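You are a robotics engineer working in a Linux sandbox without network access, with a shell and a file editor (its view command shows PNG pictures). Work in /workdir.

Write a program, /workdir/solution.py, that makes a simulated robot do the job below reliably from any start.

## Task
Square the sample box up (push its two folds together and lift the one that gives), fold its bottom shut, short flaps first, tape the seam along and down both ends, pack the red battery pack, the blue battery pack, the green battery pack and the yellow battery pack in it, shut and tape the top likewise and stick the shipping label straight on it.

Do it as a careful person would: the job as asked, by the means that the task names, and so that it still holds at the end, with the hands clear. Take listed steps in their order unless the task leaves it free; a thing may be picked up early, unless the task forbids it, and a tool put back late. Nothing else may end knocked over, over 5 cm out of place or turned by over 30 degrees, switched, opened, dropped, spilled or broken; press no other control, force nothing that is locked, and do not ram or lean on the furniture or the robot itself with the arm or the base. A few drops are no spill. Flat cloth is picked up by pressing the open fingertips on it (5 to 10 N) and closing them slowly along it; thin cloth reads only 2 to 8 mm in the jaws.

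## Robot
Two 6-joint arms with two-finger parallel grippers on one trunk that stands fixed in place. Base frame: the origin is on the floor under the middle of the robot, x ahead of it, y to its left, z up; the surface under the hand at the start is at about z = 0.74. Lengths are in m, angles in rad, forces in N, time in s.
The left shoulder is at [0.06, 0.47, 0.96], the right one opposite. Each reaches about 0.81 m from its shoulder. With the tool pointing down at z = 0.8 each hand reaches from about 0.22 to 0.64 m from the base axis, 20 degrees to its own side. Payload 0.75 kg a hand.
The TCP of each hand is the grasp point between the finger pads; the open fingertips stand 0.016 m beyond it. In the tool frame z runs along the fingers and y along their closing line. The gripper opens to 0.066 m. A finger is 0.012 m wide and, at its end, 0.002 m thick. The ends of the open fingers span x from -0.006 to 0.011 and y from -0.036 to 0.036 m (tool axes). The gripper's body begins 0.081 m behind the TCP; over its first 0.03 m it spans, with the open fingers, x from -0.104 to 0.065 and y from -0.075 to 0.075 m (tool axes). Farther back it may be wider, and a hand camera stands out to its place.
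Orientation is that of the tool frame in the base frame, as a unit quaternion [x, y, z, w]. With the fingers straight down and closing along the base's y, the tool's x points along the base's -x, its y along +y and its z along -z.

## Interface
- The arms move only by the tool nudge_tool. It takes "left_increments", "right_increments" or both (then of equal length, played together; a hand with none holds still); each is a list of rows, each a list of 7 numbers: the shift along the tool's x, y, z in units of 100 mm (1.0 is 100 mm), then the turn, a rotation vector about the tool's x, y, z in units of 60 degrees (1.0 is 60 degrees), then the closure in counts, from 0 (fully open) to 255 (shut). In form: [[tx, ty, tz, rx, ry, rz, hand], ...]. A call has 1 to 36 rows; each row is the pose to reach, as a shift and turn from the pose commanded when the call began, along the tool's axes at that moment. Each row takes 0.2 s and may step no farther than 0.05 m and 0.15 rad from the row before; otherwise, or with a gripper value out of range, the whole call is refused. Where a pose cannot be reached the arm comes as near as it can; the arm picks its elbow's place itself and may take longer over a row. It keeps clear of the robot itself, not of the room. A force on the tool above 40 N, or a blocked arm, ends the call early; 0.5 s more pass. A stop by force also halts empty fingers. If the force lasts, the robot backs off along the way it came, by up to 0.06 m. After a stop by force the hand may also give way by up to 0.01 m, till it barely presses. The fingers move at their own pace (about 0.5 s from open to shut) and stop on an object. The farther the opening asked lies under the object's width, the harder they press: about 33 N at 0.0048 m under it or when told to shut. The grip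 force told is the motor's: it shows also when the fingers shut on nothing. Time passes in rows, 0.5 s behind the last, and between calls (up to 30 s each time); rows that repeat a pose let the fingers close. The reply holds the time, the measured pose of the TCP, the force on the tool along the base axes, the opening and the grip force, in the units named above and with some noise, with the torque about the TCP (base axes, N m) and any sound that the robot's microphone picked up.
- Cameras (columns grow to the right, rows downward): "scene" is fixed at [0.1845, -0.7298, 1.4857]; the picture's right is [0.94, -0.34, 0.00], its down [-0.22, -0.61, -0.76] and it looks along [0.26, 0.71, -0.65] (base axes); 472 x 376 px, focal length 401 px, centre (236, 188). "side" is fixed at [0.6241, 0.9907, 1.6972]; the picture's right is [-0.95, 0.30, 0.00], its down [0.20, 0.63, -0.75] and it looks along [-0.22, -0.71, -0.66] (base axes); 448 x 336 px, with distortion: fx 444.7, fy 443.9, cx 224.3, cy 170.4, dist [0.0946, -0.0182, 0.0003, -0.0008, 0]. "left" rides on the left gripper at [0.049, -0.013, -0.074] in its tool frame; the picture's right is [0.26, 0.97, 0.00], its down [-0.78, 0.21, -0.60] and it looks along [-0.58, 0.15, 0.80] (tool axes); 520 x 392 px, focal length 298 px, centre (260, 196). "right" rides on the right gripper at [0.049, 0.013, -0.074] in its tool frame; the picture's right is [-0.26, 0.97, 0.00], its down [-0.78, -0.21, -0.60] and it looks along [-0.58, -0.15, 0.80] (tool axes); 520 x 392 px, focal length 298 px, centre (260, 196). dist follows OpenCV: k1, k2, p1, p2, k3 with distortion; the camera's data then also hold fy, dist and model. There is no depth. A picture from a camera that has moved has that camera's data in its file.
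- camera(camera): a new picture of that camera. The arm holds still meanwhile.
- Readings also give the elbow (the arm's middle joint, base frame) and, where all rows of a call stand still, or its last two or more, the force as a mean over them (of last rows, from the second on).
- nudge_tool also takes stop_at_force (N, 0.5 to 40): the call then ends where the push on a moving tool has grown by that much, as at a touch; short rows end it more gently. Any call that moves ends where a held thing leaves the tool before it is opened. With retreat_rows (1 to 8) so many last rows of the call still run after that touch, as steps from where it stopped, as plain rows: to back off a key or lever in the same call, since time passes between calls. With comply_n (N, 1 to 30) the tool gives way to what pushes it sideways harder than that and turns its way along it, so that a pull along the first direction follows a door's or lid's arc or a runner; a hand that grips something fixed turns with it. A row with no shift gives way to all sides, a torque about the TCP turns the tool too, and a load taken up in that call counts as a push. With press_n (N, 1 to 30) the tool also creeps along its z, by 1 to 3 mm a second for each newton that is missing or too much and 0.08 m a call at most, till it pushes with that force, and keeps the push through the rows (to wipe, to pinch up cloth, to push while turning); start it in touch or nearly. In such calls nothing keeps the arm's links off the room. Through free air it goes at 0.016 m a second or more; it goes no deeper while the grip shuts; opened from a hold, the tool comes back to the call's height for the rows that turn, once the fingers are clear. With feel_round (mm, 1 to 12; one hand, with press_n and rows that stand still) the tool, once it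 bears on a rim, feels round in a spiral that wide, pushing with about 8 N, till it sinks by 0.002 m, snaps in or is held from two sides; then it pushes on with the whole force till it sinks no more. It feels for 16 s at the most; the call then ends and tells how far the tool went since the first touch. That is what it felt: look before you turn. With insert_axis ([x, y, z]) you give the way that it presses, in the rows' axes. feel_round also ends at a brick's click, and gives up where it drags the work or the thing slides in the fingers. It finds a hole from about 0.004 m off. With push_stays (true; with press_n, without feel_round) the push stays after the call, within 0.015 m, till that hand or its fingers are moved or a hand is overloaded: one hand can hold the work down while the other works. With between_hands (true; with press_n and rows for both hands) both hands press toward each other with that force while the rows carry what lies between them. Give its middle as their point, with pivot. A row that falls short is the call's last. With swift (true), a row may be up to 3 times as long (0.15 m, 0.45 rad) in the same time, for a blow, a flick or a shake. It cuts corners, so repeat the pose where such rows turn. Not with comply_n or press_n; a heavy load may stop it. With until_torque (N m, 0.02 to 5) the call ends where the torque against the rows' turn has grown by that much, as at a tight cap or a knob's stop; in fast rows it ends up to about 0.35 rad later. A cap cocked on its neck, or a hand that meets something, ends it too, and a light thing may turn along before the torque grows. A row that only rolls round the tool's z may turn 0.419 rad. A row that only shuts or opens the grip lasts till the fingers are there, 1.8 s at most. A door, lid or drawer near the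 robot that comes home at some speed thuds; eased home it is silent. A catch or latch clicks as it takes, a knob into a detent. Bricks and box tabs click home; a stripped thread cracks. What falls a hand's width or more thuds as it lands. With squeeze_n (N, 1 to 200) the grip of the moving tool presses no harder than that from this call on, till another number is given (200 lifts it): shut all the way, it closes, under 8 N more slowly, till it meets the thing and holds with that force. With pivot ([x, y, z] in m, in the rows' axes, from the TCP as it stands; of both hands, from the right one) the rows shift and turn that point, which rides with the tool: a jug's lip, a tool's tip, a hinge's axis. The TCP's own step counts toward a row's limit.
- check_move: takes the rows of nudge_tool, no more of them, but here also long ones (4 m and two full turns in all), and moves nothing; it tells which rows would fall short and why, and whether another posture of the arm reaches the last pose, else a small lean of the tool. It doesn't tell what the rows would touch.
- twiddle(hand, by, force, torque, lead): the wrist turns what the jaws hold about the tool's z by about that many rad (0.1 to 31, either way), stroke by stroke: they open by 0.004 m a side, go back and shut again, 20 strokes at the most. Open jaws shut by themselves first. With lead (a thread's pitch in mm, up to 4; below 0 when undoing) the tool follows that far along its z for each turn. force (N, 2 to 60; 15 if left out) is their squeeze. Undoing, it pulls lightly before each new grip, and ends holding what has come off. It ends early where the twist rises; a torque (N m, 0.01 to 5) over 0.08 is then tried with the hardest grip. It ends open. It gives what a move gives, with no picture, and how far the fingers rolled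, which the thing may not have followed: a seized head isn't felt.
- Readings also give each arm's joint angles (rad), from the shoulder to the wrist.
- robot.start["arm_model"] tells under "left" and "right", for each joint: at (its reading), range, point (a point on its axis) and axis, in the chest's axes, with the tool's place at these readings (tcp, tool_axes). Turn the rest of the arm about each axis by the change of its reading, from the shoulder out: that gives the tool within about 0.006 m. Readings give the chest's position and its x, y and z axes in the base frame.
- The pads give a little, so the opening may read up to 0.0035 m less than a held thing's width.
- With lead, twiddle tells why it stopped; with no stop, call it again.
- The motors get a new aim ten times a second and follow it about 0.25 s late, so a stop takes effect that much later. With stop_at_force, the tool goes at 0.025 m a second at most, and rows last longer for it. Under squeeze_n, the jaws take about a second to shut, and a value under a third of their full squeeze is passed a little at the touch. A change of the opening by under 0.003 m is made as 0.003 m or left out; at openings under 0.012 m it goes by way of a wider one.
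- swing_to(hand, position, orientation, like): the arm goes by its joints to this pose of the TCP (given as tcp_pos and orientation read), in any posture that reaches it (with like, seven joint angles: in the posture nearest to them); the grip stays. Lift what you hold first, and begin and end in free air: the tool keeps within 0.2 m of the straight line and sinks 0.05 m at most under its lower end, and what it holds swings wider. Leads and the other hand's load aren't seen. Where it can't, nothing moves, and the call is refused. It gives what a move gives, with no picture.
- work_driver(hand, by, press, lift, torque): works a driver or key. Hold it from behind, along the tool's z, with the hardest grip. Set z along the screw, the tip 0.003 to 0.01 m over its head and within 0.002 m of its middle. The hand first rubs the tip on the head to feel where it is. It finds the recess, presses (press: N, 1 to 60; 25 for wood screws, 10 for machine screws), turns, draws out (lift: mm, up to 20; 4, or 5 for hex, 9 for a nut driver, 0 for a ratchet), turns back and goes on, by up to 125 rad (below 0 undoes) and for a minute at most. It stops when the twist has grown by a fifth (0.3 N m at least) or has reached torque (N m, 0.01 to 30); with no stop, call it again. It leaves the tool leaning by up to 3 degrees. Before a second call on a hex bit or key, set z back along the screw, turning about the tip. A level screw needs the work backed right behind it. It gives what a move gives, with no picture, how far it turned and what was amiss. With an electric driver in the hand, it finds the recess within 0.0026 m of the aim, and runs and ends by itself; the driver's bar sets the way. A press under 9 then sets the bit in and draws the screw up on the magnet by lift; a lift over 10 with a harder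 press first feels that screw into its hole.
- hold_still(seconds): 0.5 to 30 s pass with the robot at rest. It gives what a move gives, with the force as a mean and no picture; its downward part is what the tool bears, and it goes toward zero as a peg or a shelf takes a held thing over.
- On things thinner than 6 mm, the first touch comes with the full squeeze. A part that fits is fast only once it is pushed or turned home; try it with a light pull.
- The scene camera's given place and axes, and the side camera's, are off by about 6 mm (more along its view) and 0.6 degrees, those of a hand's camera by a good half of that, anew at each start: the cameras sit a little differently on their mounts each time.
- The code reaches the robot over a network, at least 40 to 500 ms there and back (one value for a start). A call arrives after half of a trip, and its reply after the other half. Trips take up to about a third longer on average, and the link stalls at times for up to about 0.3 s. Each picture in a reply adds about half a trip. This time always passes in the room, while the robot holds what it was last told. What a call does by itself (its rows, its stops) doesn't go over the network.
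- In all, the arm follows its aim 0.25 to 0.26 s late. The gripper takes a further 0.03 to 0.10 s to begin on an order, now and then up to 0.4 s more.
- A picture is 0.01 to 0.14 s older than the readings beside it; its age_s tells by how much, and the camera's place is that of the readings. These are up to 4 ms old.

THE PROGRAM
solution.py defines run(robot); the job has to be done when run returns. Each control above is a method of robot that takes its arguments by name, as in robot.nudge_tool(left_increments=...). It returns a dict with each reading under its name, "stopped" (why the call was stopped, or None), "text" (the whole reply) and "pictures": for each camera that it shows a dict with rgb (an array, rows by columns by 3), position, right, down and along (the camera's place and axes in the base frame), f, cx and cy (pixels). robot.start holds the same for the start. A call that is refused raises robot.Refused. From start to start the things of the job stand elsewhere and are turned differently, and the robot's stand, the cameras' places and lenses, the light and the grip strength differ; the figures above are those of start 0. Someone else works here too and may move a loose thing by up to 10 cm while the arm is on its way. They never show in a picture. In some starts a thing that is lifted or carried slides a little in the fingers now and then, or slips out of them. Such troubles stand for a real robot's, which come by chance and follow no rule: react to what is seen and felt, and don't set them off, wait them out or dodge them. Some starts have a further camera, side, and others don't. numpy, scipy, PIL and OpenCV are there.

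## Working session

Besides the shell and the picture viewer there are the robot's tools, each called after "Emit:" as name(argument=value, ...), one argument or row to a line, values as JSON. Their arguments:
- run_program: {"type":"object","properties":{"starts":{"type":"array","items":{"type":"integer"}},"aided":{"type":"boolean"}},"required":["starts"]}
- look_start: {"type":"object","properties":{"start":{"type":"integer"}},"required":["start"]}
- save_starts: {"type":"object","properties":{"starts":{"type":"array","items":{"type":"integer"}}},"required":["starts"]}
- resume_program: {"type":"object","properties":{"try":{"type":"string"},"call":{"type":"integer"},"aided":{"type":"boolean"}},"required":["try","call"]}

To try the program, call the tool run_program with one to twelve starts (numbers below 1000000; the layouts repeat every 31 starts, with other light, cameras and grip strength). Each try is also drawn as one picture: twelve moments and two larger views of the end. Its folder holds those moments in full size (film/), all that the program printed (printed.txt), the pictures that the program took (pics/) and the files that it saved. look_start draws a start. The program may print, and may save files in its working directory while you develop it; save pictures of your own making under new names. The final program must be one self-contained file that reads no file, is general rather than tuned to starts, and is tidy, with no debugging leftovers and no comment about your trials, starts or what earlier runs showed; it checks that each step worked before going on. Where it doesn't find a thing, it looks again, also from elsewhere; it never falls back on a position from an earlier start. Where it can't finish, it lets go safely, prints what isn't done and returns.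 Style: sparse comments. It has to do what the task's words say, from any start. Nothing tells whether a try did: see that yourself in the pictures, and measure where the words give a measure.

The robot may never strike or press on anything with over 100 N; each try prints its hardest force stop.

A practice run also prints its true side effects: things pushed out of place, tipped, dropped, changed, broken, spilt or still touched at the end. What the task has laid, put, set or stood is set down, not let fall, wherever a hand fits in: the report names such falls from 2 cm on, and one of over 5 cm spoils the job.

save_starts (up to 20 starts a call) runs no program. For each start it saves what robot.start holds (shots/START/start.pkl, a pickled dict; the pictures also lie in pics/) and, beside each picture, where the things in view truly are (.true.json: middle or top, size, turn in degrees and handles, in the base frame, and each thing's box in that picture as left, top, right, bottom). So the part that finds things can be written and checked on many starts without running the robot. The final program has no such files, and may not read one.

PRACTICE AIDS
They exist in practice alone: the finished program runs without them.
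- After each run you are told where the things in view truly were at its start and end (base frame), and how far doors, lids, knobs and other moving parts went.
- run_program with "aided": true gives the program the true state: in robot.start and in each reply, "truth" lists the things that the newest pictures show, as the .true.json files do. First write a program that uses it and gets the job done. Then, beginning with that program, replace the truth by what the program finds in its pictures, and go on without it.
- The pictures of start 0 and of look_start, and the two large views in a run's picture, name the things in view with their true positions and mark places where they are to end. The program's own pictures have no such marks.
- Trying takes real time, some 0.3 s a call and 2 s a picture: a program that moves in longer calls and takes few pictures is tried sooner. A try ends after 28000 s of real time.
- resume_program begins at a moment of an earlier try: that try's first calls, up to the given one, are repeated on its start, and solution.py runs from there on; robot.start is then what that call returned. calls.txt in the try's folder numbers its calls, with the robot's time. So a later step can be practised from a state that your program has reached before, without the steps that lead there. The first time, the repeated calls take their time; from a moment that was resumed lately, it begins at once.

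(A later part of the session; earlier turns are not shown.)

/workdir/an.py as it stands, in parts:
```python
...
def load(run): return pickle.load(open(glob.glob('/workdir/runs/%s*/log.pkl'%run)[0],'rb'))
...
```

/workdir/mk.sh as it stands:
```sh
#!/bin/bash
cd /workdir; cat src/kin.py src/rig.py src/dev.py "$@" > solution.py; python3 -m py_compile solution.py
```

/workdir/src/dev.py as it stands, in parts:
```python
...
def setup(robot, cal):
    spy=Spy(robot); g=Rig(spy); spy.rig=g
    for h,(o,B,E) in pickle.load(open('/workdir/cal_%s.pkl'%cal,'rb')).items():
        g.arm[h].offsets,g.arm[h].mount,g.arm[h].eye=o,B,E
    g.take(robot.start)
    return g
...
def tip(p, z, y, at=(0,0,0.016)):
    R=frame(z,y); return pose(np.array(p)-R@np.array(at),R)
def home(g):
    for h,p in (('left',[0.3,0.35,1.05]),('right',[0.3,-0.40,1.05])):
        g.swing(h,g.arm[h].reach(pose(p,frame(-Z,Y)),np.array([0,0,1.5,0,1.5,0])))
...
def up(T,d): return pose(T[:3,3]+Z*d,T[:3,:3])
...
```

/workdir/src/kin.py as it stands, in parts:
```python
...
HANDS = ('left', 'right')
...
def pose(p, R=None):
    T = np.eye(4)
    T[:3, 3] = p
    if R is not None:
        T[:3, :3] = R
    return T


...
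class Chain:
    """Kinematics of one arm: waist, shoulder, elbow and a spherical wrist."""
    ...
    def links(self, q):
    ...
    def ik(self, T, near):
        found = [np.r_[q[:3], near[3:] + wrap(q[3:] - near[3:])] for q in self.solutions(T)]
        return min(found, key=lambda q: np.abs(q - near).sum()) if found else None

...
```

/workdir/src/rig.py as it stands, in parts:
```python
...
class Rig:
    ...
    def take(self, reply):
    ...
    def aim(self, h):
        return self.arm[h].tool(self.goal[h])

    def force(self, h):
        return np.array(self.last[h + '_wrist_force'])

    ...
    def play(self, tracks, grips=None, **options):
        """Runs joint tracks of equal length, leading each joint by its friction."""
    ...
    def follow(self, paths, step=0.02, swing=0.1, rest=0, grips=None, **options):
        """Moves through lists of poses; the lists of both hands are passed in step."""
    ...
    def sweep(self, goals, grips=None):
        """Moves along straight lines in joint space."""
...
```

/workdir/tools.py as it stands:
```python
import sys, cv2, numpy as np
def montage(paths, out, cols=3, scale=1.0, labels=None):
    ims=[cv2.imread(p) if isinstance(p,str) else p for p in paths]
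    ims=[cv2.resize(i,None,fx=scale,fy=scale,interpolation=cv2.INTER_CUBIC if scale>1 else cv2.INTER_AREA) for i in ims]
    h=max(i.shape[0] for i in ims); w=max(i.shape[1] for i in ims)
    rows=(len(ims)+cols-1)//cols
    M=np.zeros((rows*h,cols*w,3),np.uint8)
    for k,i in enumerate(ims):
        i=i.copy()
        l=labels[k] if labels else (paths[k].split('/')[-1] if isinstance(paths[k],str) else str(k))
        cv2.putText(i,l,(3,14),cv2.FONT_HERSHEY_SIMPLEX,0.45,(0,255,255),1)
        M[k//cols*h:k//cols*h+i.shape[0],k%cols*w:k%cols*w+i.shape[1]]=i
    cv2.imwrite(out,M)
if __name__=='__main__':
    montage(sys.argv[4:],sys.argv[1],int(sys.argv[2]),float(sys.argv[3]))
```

Emit:
run_program(
  starts=[0,8,34],
)

```text
start 0: the program ran to its end; ended at 110 s after 50 calls; force stops 0; side effects: none; picture: runs/013_start0/film.png
truly, at the start (base frame, m): sample box middle [0.406, -0.097, 0.742], turned -71.0 degrees; battery pack middle [0.334, 0.134, 0.75], turned 167.0 degrees; sample box inside top [0.368, -0.11, 0.818], turned -71.0 degrees; battery pack middle [0.301, 0.311, 0.75], turned -67.0 degrees; battery pack middle [0.473, 0.112, 0.75], turned 18.0 degrees; battery pack middle [0.46, 0.237, 0.75], turned 10.0 degrees; shipping label middle [0.607, 0.198, 0.815], turned -85.0 degrees; sample box left bottom flap middle [0.319, -0.09, 0.748], turned to 0.0 degrees (shut 90.0, open 0.0); sample box front bottom flap middle [0.327, -0.124, 0.742], turned to 0.0 degrees (shut 90.0, open 0.0); sample box left wall middle [0.395, -0.064, 0.748], turned to 2.0 degrees (shut 90.0, open 0.0); sample box left top flap middle [0.47, -0.038, 0.748], turned to 0.0 degrees (shut 90.0, open 0.0); clipboard middle [0.5, 0.375, 0.746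], turned -88.0 degrees; sample box back bottom flap middle [0.375, -0.266, 0.751], turned to 0.0 degrees (shut 90.0, open 0.0); sample box front top flap middle [0.485, -0.07, 0.742], turned to 0.0 degrees (shut 90.0, open 0.0); sample box back wall middle [0.454, -0.239, 0.751], turned to 178.0 degrees (shut 90.0, open 0.0); label feeder middle [0.633, 0.2, 0.777], turned -85.0 degrees
truly, at the end (base frame, m): sample box middle [0.406, -0.097, 0.742], turned -71.0 degrees; battery pack middle [0.334, 0.134, 0.75], turned 167.0 degrees; sample box inside top [0.368, -0.11, 0.818], turned -71.0 degrees; battery pack middle [0.301, 0.311, 0.75], turned -67.0 degrees; battery pack middle [0.473, 0.112, 0.75], turned 18.0 degrees; battery pack middle [0.46, 0.237, 0.75], turned 10.0 degrees; shipping label middle [0.607, 0.198, 0.815], turned -85.0 degrees; clipboard middle [0.5, 0.375, 0.746], turned -88.0 degrees; sample box back bottom flap middle [0.375, -0.266, 0.751], turned to 0.0 degrees (shut 90.0, open 0.0); red tape gun middle [0.44, -0.45, 0.769], turned 6.0 degrees; sample box back wall middle [0.454, -0.239, 0.751], turned to 178.0 degrees (shut 90.0, open 0.0); sample box back top flap middle [0.534, -0.212, 0.751], turned to 0.0 degrees (shut 90.0, open 0.0); sample box front bottom flap middle [0.327, -0.124, 0.742], turned to 0.0 degrees (shut 90.0, open 0.0); sample box left bottom flap middle [0.319, -0.09, 0.748], turned to 0.0 degrees (shut 90.0, open 0.0); sample box left wall middle [0.395, -0.064, 0.748], turned to 2.0 degrees (shut 90.0, open 0.0); sample box front top flap middle [0.485, -0.07, 0.742], turned to 0.0 degrees (shut 90.0, open 0.0)
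truly, parts that move: sample box left bottom flap turns from 90 (shut) to 0 (open) degrees: 0 at the start, 0 to 0 on the way, 0 at the end; sample box front bottom flap turns from 90 (shut) to 0 (open) degrees: 0 at the start, 0 to 0 on the way, 0 at the end; sample box left wall turns from 90 (shut) to 0 (open) degrees: 2 at the start, 2 to 2 on the way, 2 at the end; sample box left top flap turns from 90 (shut) to 0 (open) degrees: 0 at the start, 0 to 0 on the way, 0 at the end; sample box back bottom flap turns from 90 (shut) to 0 (open) degrees: 0 at the start, 0 to 0 on the way, 0 at the end; sample box front top flap turns from 90 (shut) to 0 (open) degrees: 0 at the start, 0 to 0 on the way, 0 at the end; sample box back wall turns from 90 (shut) to 0 (open) degrees: 178 at the start, 178 to 178 on the way, 178 at the end; sample box back top flap turns from 90 (shut) to 0 (open) degrees: 0 at the start, 0 to 0 on the way, 0 at the end

start 8: the program ran to its end; ended at 91 s after 50 calls; force stops 0; side effects: none; picture: runs/013_start8/film.png
truly, at the start (base frame, m): sample box middle [0.405, -0.115, 0.742], turned -90.0 degrees; battery pack middle [0.359, 0.061, 0.75], turned -55.0 degrees; sample box inside top [0.365, -0.115, 0.818], turned -90.0 degrees; battery pack middle [0.302, 0.235, 0.75], turned 106.0 degrees; battery pack middle [0.575, -0.011, 0.75], turned 95.0 degrees; battery pack middle [0.441, 0.173, 0.75], turned 178.0 degrees; shipping label middle [0.61, 0.12, 0.815], turned -90.0 degrees; sample box left bottom flap middle [0.325, -0.08, 0.748], turned to 0.0 degrees (shut 90.0, open 0.0); sample box front bottom flap middle [0.321, -0.115, 0.742], turned to 0.0 degrees (shut 90.0, open 0.0); clipboard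 middle [0.5, 0.325, 0.746], turned -88.0 degrees; sample box left wall middle [0.405, -0.08, 0.748], turned to 2.0 degrees (shut 90.0, open 0.0); sample box back bottom flap middle [0.321, -0.265, 0.751], turned to 0.0 degrees (shut 90.0, open 0.0); sample box left top flap middle [0.485, -0.08, 0.748], turned to 0.0 degrees (shut 90.0, open 0.0); sample box front top flap middle [0.489, -0.115, 0.742], turned to 0.0 degrees (shut 90.0, open 0.0); sample box back wall middle [0.405, -0.265, 0.751], turned to 178.0 degrees (shut 90.0, open 0.0); label feeder middle [0.636, 0.12, 0.777], turned -90.0 degrees
truly, at the end (base frame, m): sample box middle [0.405, -0.115, 0.742], turned -90.0 degrees; battery pack middle [0.359, 0.061, 0.75], turned -55.0 degrees; sample box inside top [0.365, -0.115, 0.818], turned -90.0 degrees; battery pack middle [0.302, 0.235, 0.75], turned 106.0 degrees; battery pack middle [0.575, -0.011, 0.75], turned 95.0 degrees; battery pack middle [0.441, 0.173, 0.75], turned 178.0 degrees; shipping label middle [0.61, 0.12, 0.815], turned -90.0 degrees; clipboard middle [0.5, 0.325, 0.746], turned -88.0 degrees; sample box back wall middle [0.405, -0.265, 0.751], turned to 178.0 degrees (shut 90.0, open 0.0); sample box back top flap middle [0.489, -0.265, 0.751], turned to 0.0 degrees (shut 90.0, open 0.0); sample box back bottom flap middle [0.321, -0.265, 0.751], turned to 0.0 degrees (shut 90.0, open 0.0); red tape gun middle [0.444, -0.496, 0.769], turned 10.0 degrees; sample box front top flap middle [0.489, -0.115, 0.742], turned to 0.0 degrees (shut 90.0, open 0.0); sample box front bottom flap middle [0.321, -0.115, 0.742], turned to 0.0 degrees (shut 90.0, open 0.0); sample box left wall middle [0.405, -0.08, 0.748], turned to 2.0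 degrees (shut 90.0, open 0.0); sample box left top flap middle [0.485, -0.08, 0.748], turned to 0.0 degrees (shut 90.0, open 0.0)
truly, parts that move: sample box left bottom flap turns from 90 (shut) to 0 (open) degrees: 0 at the start, 0 to 0 on the way, 0 at the end; sample box front bottom flap turns from 90 (shut) to 0 (open) degrees: 0 at the start, 0 to 0 on the way, 0 at the end; sample box left wall turns from 90 (shut) to 0 (open) degrees: 2 at the start, 2 to 2 on the way, 2 at the end; sample box back bottom flap turns from 90 (shut) to 0 (open) degrees: 0 at the start, 0 to 0 on the way, 0 at the end; sample box left top flap turns from 90 (shut) to 0 (open) degrees: 0 at the start, 0 to 0 on the way, 0 at the end; sample box front top flap turns from 90 (shut) to 0 (open) degrees: 0 at the start, 0 to 0 on the way, 0 at the end; sample box back wall turns from 90 (shut) to 0 (open) degrees: 178 at the start, 178 to 178 on the way, 178 at the end; sample box back top flap turns from 90 (shut) to 0 (open) degrees: 0 at the start, 0 to 0 on the way, 0 at the end

start 34: the program ran to its end; ended at 102 s after 50 calls; force stops 0; side effects: none; picture: runs/013_start34/film.png
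truly, at the start (base frame, m): sample box middle [0.366, -0.163, 0.742], turned -94.0 degrees; battery pack middle [0.392, 0.041, 0.75], turned 8.0 degrees; sample box inside top [0.327, -0.16, 0.818], turned -94.0 degrees; battery pack middle [0.345, 0.118, 0.75], turned 179.0 degrees; battery pack middle [0.517, 0.099, 0.75], turned -83.0 degrees; battery pack middle [0.59, -0.07, 0.75], turned 100.0 degrees; shipping label middle [0.614, 0.097, 0.815], turned -81.0 degrees; sample box left bottom flap middle [0.289, -0.122, 0.748], turned to 0.0 degrees (shut 90.0, open 0.0); sample box left wall middle [0.369, -0.128, 0.748], turned to 2.0 degrees (shut 90.0, open 0.0); sample box front bottom flap middle [0.283, -0.157, 0.742], turned to 0.0 degrees (shut 90.0, open 0.0); clipboard middle [0.5, 0.275, 0.746], turned -88.0 degrees; sample box left top flap middle [0.449, -0.135, 0.748], turned to 0.0 degrees (shut 90.0, open 0.0); sample box front top flap middle [0.45, -0.17, 0.742], turned to 0.0 degrees (shut 90.0, open 0.0); sample box back bottom flap middle [0.271, -0.306, 0.751], turned to 0.0 degrees (shut 90.0, open 0.0); sample box back wall middle [0.355, -0.313, 0.751], turned to 178.0 degrees (shut 90.0, open 0.0); sample box right bottom flap middle [0.272, -0.341, 0.744], turned to -0.0 degrees (shut 90.0, open 0.0)
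truly, at the end (base frame, m): sample box middle [0.366, -0.163, 0.742], turned -94.0 degrees; battery pack middle [0.392, 0.041, 0.75], turned 8.0 degrees; sample box inside top [0.327, -0.16, 0.818], turned -94.0 degrees; battery pack middle [0.345, 0.118, 0.75], turned 179.0 degrees; battery pack middle [0.517, 0.099, 0.75], turned -83.0 degrees; battery pack middle [0.59, -0.07, 0.75], turned 100.0 degrees; shipping label middle [0.614, 0.097, 0.815], turned -81.0 degrees; sample box back top flap middle [0.438, -0.319, 0.751], turned to 0.0 degrees (shut 90.0, open 0.0); sample box back wall middle [0.355, -0.313, 0.751], turned to 178.0 degrees (shut 90.0, open 0.0); clipboard middle [0.5, 0.275, 0.746], turned -88.0 degrees; sample box back bottom flap middle [0.271, -0.306, 0.751], turned to 0.0 degrees (shut 90.0, open 0.0); sample box right bottom flap middle [0.272, -0.341, 0.744], turned to -0.0 degrees (shut 90.0, open 0.0); sample box front top flap middle [0.45, -0.17, 0.742], turned to 0.0 degrees (shut 90.0, open 0.0); red tape gun middle [0.451, -0.532, 0.769], turned 8.0 degrees; sample box left top flap middle [0.449, -0.135, 0.748], turned to 0.0 degrees (shut 90.0, open 0.0); sample box left wall middle [0.369, -0.128, 0.748], turned to 2.0 degrees (shut 90.0, open 0.0)
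truly, parts that move: sample box left bottom flap turns from 90 (shut) to 0 (open) degrees: 0 at the start, 0 to 0 on the way, 0 at the end; sample box left wall turns from 90 (shut) to 0 (open) degrees: 2 at the start, 2 to 2 on the way, 2 at the end; sample box front bottom flap turns from 90 (shut) to 0 (open) degrees: 0 at the start, 0 to 0 on the way, 0 at the end; sample box left top flap turns from 90 (shut) to 0 (open) degrees: 0 at the start, 0 to 0 on the way, 0 at the end; sample box front top flap turns from 90 (shut) to 0 (open) degrees: 0 at the start, 0 to 0 on the way, 0 at the end; sample box back bottom flap turns from 90 (shut) to 0 (open) degrees: 0 at the start, 0 to 0 on the way, 0 at the end; sample box back wall turns from 90 (shut) to 0 (open) degrees: 178 at the start, 178 to 178 on the way, 178 at the end; sample box right bottom flap turns from 90 (shut) to 0 (open) degrees: -0 at the start, -0 to -0 on the way, -0 at the end
```

```bash
cd /workdir && cat > t3.py <<'EOF'
exec(open('an.py').read())
def readq(r,h):
    c=Chain(h); rough=np.delete(r[h+'_joint angles'],2)
    return c.ik(pose(r[h+'_tcp_pos'],Rot.from_quat(r[h+'_orientation']).as_matrix()),rough)
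def grav(c,q):
    T,P,A=c.links(q); J=[]
    pts=[(P[2],1),(P[3],2),(T[:3,3]-T[:3,2]*0.11,5)]
    return np.array([[np.cross(A[j],p-P[j])[2]*(j<=m) for p,m in pts] for j in range(6)])
for run in ('013_start0','013_start8','013_start34'):
    L=load(run)
    for h in HANDS:
        c=Chain(h); rows=[]; prev=None
        for e in L:
            q=readq(e['reply'],h)
            if e['call']=='nudge_tool' and prev is not None: rows.append((e['sent'][h]-q,q-prev,grav(c,q)))
            if e['call']=='hold_still' and run.endswith('t0'): print('creep',((q-prev)*1000).round(1))
            prev=q
        D=np.array([r[0] for r in rows]); V=np.array([r[1] for r in rows]); G=np.array([r[2] for r in rows])
        print(run,h)
        for j in range(6):
            m=np.abs(V[:,j])>0.01; sg=np.sign(V[m,j]); w=G[m,j]@[0.3,0.3,1]
            A=np.column_stack([np.ones(m.sum()),sg]+([w,sg*np.abs(w)] if 0<j<5 else []))
            k=np.linalg.lstsq(A,D[m,j],rcond=None)[0]
            print('  ',j,m.sum(),(k*1000).round(1),'res %.1f'%(1000*np.std(D[m,j]-A@k)))
EOF
python3 t3.py
```

```text
creep [ 0.3  0.1 -1.2  0.2  1.  -1.8]
creep [ 0.   0.1 -2.3  0.8 -0.9  0.4]
creep [-1.1 -1.2  4.1  3.9 -1.5 -6.2]
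013_start0 left
   0 39 [2.2 4.6] res 3.6
   1 35 [ 1.3 -1.2 30.4 23.9] res 3.1
   2 37 [-11.4  -9.1  -2.8  45.7] res 3.1
   3 40 [ -0.2   4.7 126.4 -19.4] res 3.5
   4 40 [-0.3  1.5 70.2  9.1] res 3.8
   5 33 [0.5 5.3] res 5.4
creep [ 2.8 -1.4 -1.8 -2.7 -4.2  7.6]
creep [ 0.3  0.9  1.  -0.5 -0.1  2.2]
creep [-0.4 -0.7 -2.7  1.4  3.3  0.9]
013_start0 right
   0 35 [-0.9  5. ] res 3.9
   1 30 [ 1.8  1.4 27.3 18.2] res 2.9
   2 32 [-22.   13.8 -28.   -6.5] res 3.3
   3 32 [ -0.5   3.3 102.9  14.6] res 3.5
   4 35 [ -0.3   3.5  54.4 -21.9] res 4.1
   5 34 [-0.1  6. ] res 5.3
013_start8 left
   0 37 [1.1 4.4] res 4.4
   1 34 [-0.6  1.8 22.3 16. ] res 3.2
   2 33 [  9.   19.6  50.  -31.5] res 4.6
   3 38 [-0.1  4.5 84.1 -5.1] res 4.3
   4 37 [ -0.4   2.   79.3 -24.1] res 3.7
   5 32 [0.2 3.4] res 6.8
013_start8 right
   0 34 [-1.   5.5] res 4.1
   1 33 [ 5.4  1.2 38.6 18.8] res 4.2
   2 33 [  6.3  13.7  39.8 -10.9] res 4.9
   3 34 [ 0.3 -0.1 89.  53.3] res 5.4
   4 38 [ -0.7   2.2 148.1 -22.2] res 3.7
   5 35 [-1.3  6. ] res 7.0
013_start34 left
   0 39 [0.4 4.2] res 4.3
   1 35 [ 4.   3.6 34.6 14.1] res 2.6
   2 31 [ 6.5  8.3 44.9  2.3] res 3.0
   3 41 [ 0.9  2.2 57.4 62.5] res 5.0
   4 39 [ -0.7   4.   16.8 -29.4] res 3.7
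   5 34 [-1.1  6.6] res 6.6
013_start34 right
   0 35 [-0.8  5.4] res 3.1
   1 31 [ 4.1 -0.7 36.3 22.4] res 2.9
   2 33 [-0.   3.4 26.5 16.2] res 2.7
   3 32 [-0.   0.4 92.8 73.3] res 3.7
   4 32 [  1.    2.4 -11.   89.7] res 3.3
   5 35 [-1.4  5.8] res 5.5
```

```bash
cd /workdir && cat > t4.py <<'EOF'
exec(open('t3.py').read().split("for run in")[0])
L=load('013_start0'); h='right'; c=Chain(h); prev=None
for e in L[:26]:
    r=e['reply']; q=readq(r,h); rough=np.delete(r[h+'_joint angles'],2)
    if prev is not None: print(e['call'][:4],len(e['args'].get('right_increments',[])),'move',((q-prev)*1000).round(0),'lag',((e['sent'][h]-q)*1000).round(1),'lagj',((e['sent'][h]-rough)*1000).round(1))
    prev=q
print(L[10]['reply'][h+'_tcp_pos'],L[10]['reply'][h+'_orientation'])
EOF
python3 t4.py
```

```text
swin 0 move [-757. -693.  864.  -35. -184. -767.] lag [ 755.9  691.7 -862.4   33.8  185.9  768.1] lagj [ 756.9  689.5 -860.2   33.7  185.6  769.9]
nudg 9 move [-276.  711. -485.  905.  -33. -478.] lag [ -2.8  -4.7 -20.7  17.1   2.2  -6.1] lagj [ -2.3  -6.8 -18.9  16.1  -0.2  -6.6]
nudg 1 move [-32.   4.  -8.   4.  54.  29.] lag [ -2.1 -18.7 -12.    1.6   0.1   5.3] lagj [ -2.5 -22.1  -7.6   4.1  -2.5   6.7]
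nudg 2 move [ 82. -38.  -7.  71.  25.  34.] lag [  0.4 -25.3 -20.3  12.4   1.4  -1.9] lagj [  0.2 -26.5 -19.7  11.8   0.4  -0.8]
nudg 11 move [-282. -126.  162.   15. -138.  435.] lag [ -6.4 -28.3   0.4   6.1   0.5   7.2] lagj [ -5.7 -31.9   3.6   6.2  -1.    7.6]
nudg 1 move [ -1.   1. -22. -41.   8.  -2.] lag [ -3.5 -17.9 -16.8   2.5   0.6  -9.3] lagj [ -3.6 -21.  -14.7   1.9  -0.   -7.1]
nudg 1 move [-35.  19.   1.  33. -10. -67.] lag [-1.3 -6.8 -7.8  5.7 -3.  -2. ] lagj [-1.  -7.9 -4.6  6.8 -3.8 -2.4]
nudg 15 move [   9. -903.  944. -581. -277. -989.] lag [ -5.1 -11.9   0.2  -4.3   5.9 -14.3] lagj [ -4.7 -12.5   1.   -3.5   4.5 -13.6]
nudg 2 move [ -6.  -6. -38.   7. -19.  17.] lag [ -4.6  -4.8 -19.2   2.4  -1.4   3. ] lagj [ -8.2  -8.2 -17.    4.9  -2.6  -0.1]
hold 0 move [ 3. -1. -2. -3. -4.  8.] lag [ -7.4  -3.4 -17.4   5.1   2.8  -4.6] lagj [ -8.2  -6.2 -14.    6.9   1.4  -4.1]
nudg 1 move [ 61.  -1. -24.   6.  -7.  33.] lag [  1.5  -6.6 -21.    5.1   1.8  -3.2] lagj [  1.9  -8.6 -18.5   5.6  -1.2  -1. ]
nudg 10 move [ 163.  782. -715.  -27. -115. 1173.] lag [ 12.4   3.3 -29.6  -0.4  -3.4  14.9] lagj [ 11.6   1.  -25.7   0.9  -4.1  14.9]
nudg 1 move [ -2.  16. -12. -32. -13. -18.] lag [ -2.3  -1.3 -24.9  -2.5  -2.7  -5.6] lagj [ -2.6  -3.9 -24.7  -1.9  -1.9  -4.2]
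nudg 1 move [ 10.   3.  -8.  13.   4. -54.] lag [  8.6 -20.6 -25.8   1.2   4.3   1.6] lagj [  8.9 -21.7 -24.9   1.1   4.4   2.5]
nudg 16 move [  401.  -578.   658.  1083.  -500. -1762.] lag [ 13.  -15.9   0.5   6.2  -9.9  -2.5] lagj [ 13.3 -18.    3.1   6.8 -11.7  -2.3]
nudg 1 move [ 87.  -0.  -4. -10. -13.   9.] lag [  5.2  -7.3 -19.1  10.9   0.2  -7.6] lagj [  5.2  -9.7 -17.6   8.7   2.4  -5. ]
nudg 2 move [ 20.  44.   4.  13. -31.  93.] lag [10.3  1.  -3.7  3.9 -6.4 14.7] lagj [ 9.8  0.  -2.9  8.2 -6.9 11.9]
nudg 19 move [  244.   -89.  -103. -1457.   745.  2462.] lag [  0.8  -6.8 -24.1  -1.9   6.2   3.5] lagj [  0.8  -8.1 -22.9  -0.8   6.6   3.8]
nudg 2 move [-37.   7. -28.  -4. -44.  69.] lag [ -4.4   0.7 -23.2   0.7  -0.3   9.4] lagj [ -4.8  -2.2 -19.9   0.3  -2.   10.5]
nudg 1 move [ -2. -32. -20. -10.  -9.   9.] lag [ -7.8 -14.2 -20.5   2.3  -5.1   2.9] lagj [ -7.2 -14.  -18.4  -0.   -4.4   5.7]
nudg 13 move [  613.   123.   338. -1215.   197.   490.] lag [  2.4   2.2  -1.6 -12.2   2.6   5.4] lagj [  3.6   1.1  -0.  -12.2   3.5   7.9]
nudg 2 move [-16. -33.   4.  -7.   9. -54.] lag [ -9.2  -9.7  -1.8 -11.8   1.7  -4.3] lagj [ -9.5 -10.9  -1.2 -12.3   2.6  -2.3]
nudg 2 move [-14.  -6.  11. -30.  24. -17.] lag [ -9.1  -6.3  -3.3 -11.5   4.4  -6.6] lagj [ -9.1  -6.3  -0.4 -12.2   4.8  -4.1]
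nudg 21 move [-1532.  -140.  -471.  1417.   183. -1764.] lag [-13.5  -6.8 -21.4  11.5   5.5 -16.1] lagj [-14.6  -9.2 -20.   11.5   3.6 -16.7]
nudg 2 move [-38. -31.  14.  10. -63.   2.] lag [-3.8 -5.3 -1.2  0.  -2.4  6.9] lagj [-4.5 -7.4  0.5  0.9 -4.6  6.3]
[0.2538, -0.4472, 0.9668] [-0.176, 0.964, 0.115, 0.16]
```

```bash
cd /workdir && cat > src/e9.py <<'EOF'
def main(robot):
    g=setup(robot,0); home(g); h='right'
    g.sweep({h:tip([0.42,-0.1,0.9],-Z,Y)}); q0=g.q[h].copy(); p0=g.now[h][:3,3].copy()
    def pr(t): print(t,g.last['time'],((g.q[h]-q0)*1000).round(1),((g.now[h][:3,3]-p0)*1000).round(1),g.force(h))
    for k in range(8): g.take(g.robot.hold_still(seconds=0.5 if k<5 else 3)); pr('hold')
    for k in range(8): g.play({h:[g.goal[h]]}); pr('same')
    for k in range(4): g.play({'left':[g.goal['left']]}); pr('othr')
    T=g.aim(h)
    for k in range(1,9): g.follow({h:up(T,-0.002*k)}); pr('down')
EOF
./mk.sh src/e9.py
```

```text
(no output)
```

Emit:
run_program(
  starts=[0],
  aided=true,
)

```text
start 0: the program ran to its end; ended at 51 s after 31 calls; force stops 0; side effects: none; picture: runs/014_start0/film.png
truly, at the start (base frame, m): sample box middle [0.406, -0.097, 0.742], turned -71.0 degrees; battery pack middle [0.334, 0.134, 0.75], turned 167.0 degrees; sample box inside top [0.368, -0.11, 0.818], turned -71.0 degrees; battery pack middle [0.301, 0.311, 0.75], turned -67.0 degrees; battery pack middle [0.473, 0.112, 0.75], turned 18.0 degrees; battery pack middle [0.46, 0.237, 0.75], turned 10.0 degrees; shipping label middle [0.607, 0.198, 0.815], turned -85.0 degrees; sample box left bottom flap middle [0.319, -0.09, 0.748], turned to 0.0 degrees (shut 90.0, open 0.0); sample box front bottom flap middle [0.327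, -0.124, 0.742], turned to 0.0 degrees (shut 90.0, open 0.0); sample box left wall middle [0.395, -0.064, 0.748], turned to 2.0 degrees (shut 90.0, open 0.0); sample box left top flap middle [0.47, -0.038, 0.748], turned to 0.0 degrees (shut 90.0, open 0.0); clipboard middle [0.5, 0.375, 0.746], turned -88.0 degrees; sample box back bottom flap middle [0.375, -0.266, 0.751], turned to 0.0 degrees (shut 90.0, open 0.0); sample box front top flap middle [0.485, -0.07, 0.742], turned to 0.0 degrees (shut 90.0, open 0.0); sample box back wall middle [0.454, -0.239, 0.751], turned to 178.0 degrees (shut 90.0, open 0.0); label feeder middle [0.633, 0.2, 0.777], turned -85.0 degrees
truly, at the end (base frame, m): sample box middle [0.406, -0.097, 0.742], turned -71.0 degrees; battery pack middle [0.334, 0.134, 0.75], turned 167.0 degrees; sample box inside top [0.368, -0.11, 0.818], turned -71.0 degrees; battery pack middle [0.301, 0.311, 0.75], turned -67.0 degrees; battery pack middle [0.473, 0.112, 0.75], turned 18.0 degrees; battery pack middle [0.46, 0.237, 0.75], turned 10.0 degrees; shipping label middle [0.607, 0.198, 0.815], turned -85.0 degrees; sample box left wall middle [0.395, -0.064, 0.748], turned to 2.0 degrees (shut 90.0, open 0.0); sample box left top flap middle [0.47, -0.038, 0.748], turned to 0.0 degrees (shut 90.0, open 0.0); sample box front top flap middle [0.485, -0.07, 0.742], turned to 0.0 degrees (shut 90.0, open 0.0); sample box left bottom flap middle [0.319, -0.09, 0.748], turned to 0.0 degrees (shut 90.0, open 0.0); sample box front bottom flap middle [0.327, -0.124, 0.742], turned to 0.0 degrees (shut 90.0, open 0.0); sample box back wall middle [0.454, -0.239, 0.751], turned to 178.0 degrees (shut 90.0, open 0.0); sample box back top flap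 middle [0.534, -0.212, 0.751], turned to 0.0 degrees (shut 90.0, open 0.0); sample box back bottom flap middle [0.375, -0.266, 0.751], turned to 0.0 degrees (shut 90.0, open 0.0); red tape gun middle [0.44, -0.45, 0.769], turned 6.0 degrees
truly, parts that move: sample box left bottom flap turns from 90 (shut) to 0 (open) degrees: 0 at the start, 0 to 0 on the way, 0 at the end; sample box front bottom flap turns from 90 (shut) to 0 (open) degrees: 0 at the start, 0 to 0 on the way, 0 at the end; sample box left wall turns from 90 (shut) to 0 (open) degrees: 2 at the start, 2 to 2 on the way, 2 at the end; sample box left top flap turns from 90 (shut) to 0 (open) degrees: 0 at the start, 0 to 0 on the way, 0 at the end; sample box back bottom flap turns from 90 (shut) to 0 (open) degrees: 0 at the start, 0 to 0 on the way, 0 at the end; sample box front top flap turns from 90 (shut) to 0 (open) degrees: 0 at the start, 0 to 0 on the way, 0 at the end; sample box back wall turns from 90 (shut) to 0 (open) degrees: 178 at the start, 178 to 178 on the way, 178 at the end; sample box back top flap turns from 90 (shut) to 0 (open) degrees: 0 at the start, 0 to 0 on the way, 0 at the end
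hold 8.8 [ 0.2  3.1 -4.3 -2.8  1.4  4.8] [ 0.8  0.2 -0.3] [-2.  -3.4  0.3]
hold 10.2 [ 0.5  3.5 -5.5 -2.8  2.1  5. ] [ 0.8  0.4 -0.2] [-2.  -2.3  0.2]
hold 11.8 [ 1.2  3.2 -5.2 -4.3  0.8  6. ] [ 0.9  0.6 -0.1] [-2.5 -3.1  0.7]
hold 13.3 [ 1.3  3.9 -7.1 -4.3  2.   6.1] [1.  0.8 0.1] [-1.7 -2.4 -0.4]
hold 14.8 [ 1.   3.2 -6.3 -2.9  0.4  5.6] [1.  1.  0.2] [-2.2 -2.4  0. ]
hold 18.8 [ 1.3  4.3 -8.3 -2.9  1.3  5.8] [1.1 1.3 0.2] [-1.4 -1.3  0.2]
hold 22.8 [ 1.5  5.2 -8.5 -2.9  0.6  6.1] [ 1.1  1.5 -0.2] [-0.6  0.1 -0.1]
hold 26.8 [ 2.5  5.  -8.1 -4.3 -0.9  7.4] [ 1.1  1.8 -0.2] [-1.6 -1.5  0.7]
same 28.0 [ 2.5  5.1 -7.9 -4.3 -1.2  7.4] [ 1.1  1.8 -0.3] [-0.6 -1.1  0.1]
same 29.2 [ 2.6  5.4 -8.4 -4.3 -1.   7.5] [ 1.1  1.9 -0.3] [-0.7 -1.   0.6]
same 30.4 [ 2.6  5.5 -8.2 -4.3 -1.2  7.5] [ 1.1  1.9 -0.4] [-0.9 -1.6 -0.2]
same 31.6 [ 2.8  5.8 -8.7 -4.3 -1.   7.6] [ 1.1  2.  -0.4] [-1.3 -1.   0. ]
same 32.9 [ 2.8  5.8 -8.7 -4.3 -1.   7.6] [ 1.1  2.  -0.4] [-0.8 -1.6 -0.2]
same 34.1 [ 2.8  5.8 -8.5 -4.3 -1.3  7.6] [ 1.1  2.  -0.5] [-0.7 -2.3 -0.8]
same 35.3 [  2.9   7.3 -10.8  -4.3  -0.5   7.7] [ 1.3  2.3 -0.6] [-0.9 -1.1  0. ]
same 36.5 [  3.    7.1 -10.1  -4.3  -1.    7.9] [ 1.2  2.3 -0.7] [-0.9 -0.9  0.8]
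othr 37.8 [  3.2   7.4 -10.6  -4.3  -0.8   8. ] [ 1.2  2.4 -0.7] [-0.6 -0.9  0. ]
othr 38.9 [  3.2   7.5 -10.4  -4.3  -1.    8. ] [ 1.2  2.4 -0.8] [-0.9 -1.2 -0.3]
othr 40.2 [  3.2   7.5 -10.4  -4.3  -1.    8. ] [ 1.2  2.4 -0.8] [-0.3 -0.6  0.5]
othr 41.4 [  3.7   8.7 -12.2  -5.7   1.    8.8] [ 1.2  2.4 -1. ] [-1.   0.   0.7]
down 42.6 [  3.3   7.8 -10.9  -4.4  -3.6   8.2] [ 1.6  2.9 -0.9] [1.3 0.5 0.2]
down 43.8 [ 3.8  8.7 -6.7 -4.4 -5.9  8.9] [ 0.9  2.5 -2.5] [-0.4 -1.1  1.5]
down 45.0 [  3.5  10.    5.7  -2.9 -12.6   6.7] [-0.6  1.1 -6.8] [1.1 1.3 0.4]
down 46.2 [  3.1   8.7  12.1  -1.6 -22.    6.3] [-0.5  1.3 -8. ] [1.4 0.8 0.7]
down 47.4 [  2.8  10.1  13.   -1.7 -27.1   6.1] [ 0.1  1.7 -9. ] [0.3 0.4 1.4]
down 48.6 [  2.8  10.7  19.9  -1.8 -34.6   6.4] [ -0.2   1.4 -11.3] [0.4 1.  1.8]
down 49.8 [  3.7  11.3  24.7  -3.2 -38.5   7.8] [ -0.7   1.1 -13. ] [0.2 0.9 1.2]
down 51.0 [  3.4  14.3  26.2  -1.8 -44.5   7.4] [ -0.4   1.6 -15. ] [1.3 1.5 1. ]
```

```bash
cd /workdir && cat > t5.py <<'EOF'
exec(open('t3.py').read().split("for run in")[0])
rows=[]
for run in ('013_start0','013_start8','013_start34'):
    L=load(run)
    for h in HANDS:
        c=Chain(h); prev=None
        for e in L:
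            q=readq(e['reply'],h)
            if e['call']=='nudge_tool' and prev is not None: rows.append((e['sent'][h]-q,q-prev,grav(c,q)))
            prev=q
D=np.array([r[0] for r in rows]); V=np.array([r[1] for r in rows]); G=np.array([r[2] for r in rows])
for j in range(6):
    m=np.abs(V[:,j])>0.01; sg=np.sign(V[m,j]); w=G[m,j]@[0.6,0.4,1]
    A=np.column_stack([sg]+([w,sg*np.abs(w)] if 0<j<5 else []))
    k=np.linalg.lstsq(A,D[m,j],rcond=None)[0]
    print('  ',j,m.sum(),(k*1000).round(1),'res %.1f'%(1000*np.std(D[m,j]-A@k)),w.min().round(2),w.max().round(2))
    if j in (1,2): print(np.linalg.lstsq(np.column_stack([G[m,j],sg*np.abs(w)]),D[m,j],rcond=None)[0]*1000)
EOF
python3 t5.py
```

```text
   0 219 [4.9] res 4.1 0.0 0.0
   1 198 [ 1.8 23.5 15.3] res 3.3 -0.76 -0.12
[14.076  20.2957 14.0703 19.2714]
   2 199 [ 6.3 24.9  7. ] res 4.0 -0.47 -0.31
[ 0.     20.4805 15.0162 21.8353]
   3 217 [ 3.  94.3 19.8] res 4.5 -0.07 0.07
   4 221 [ 2.6 72.6 -6.7] res 3.9 -0.05 0.05
   5 203 [5.5] res 6.3 -0.0 0.0
```

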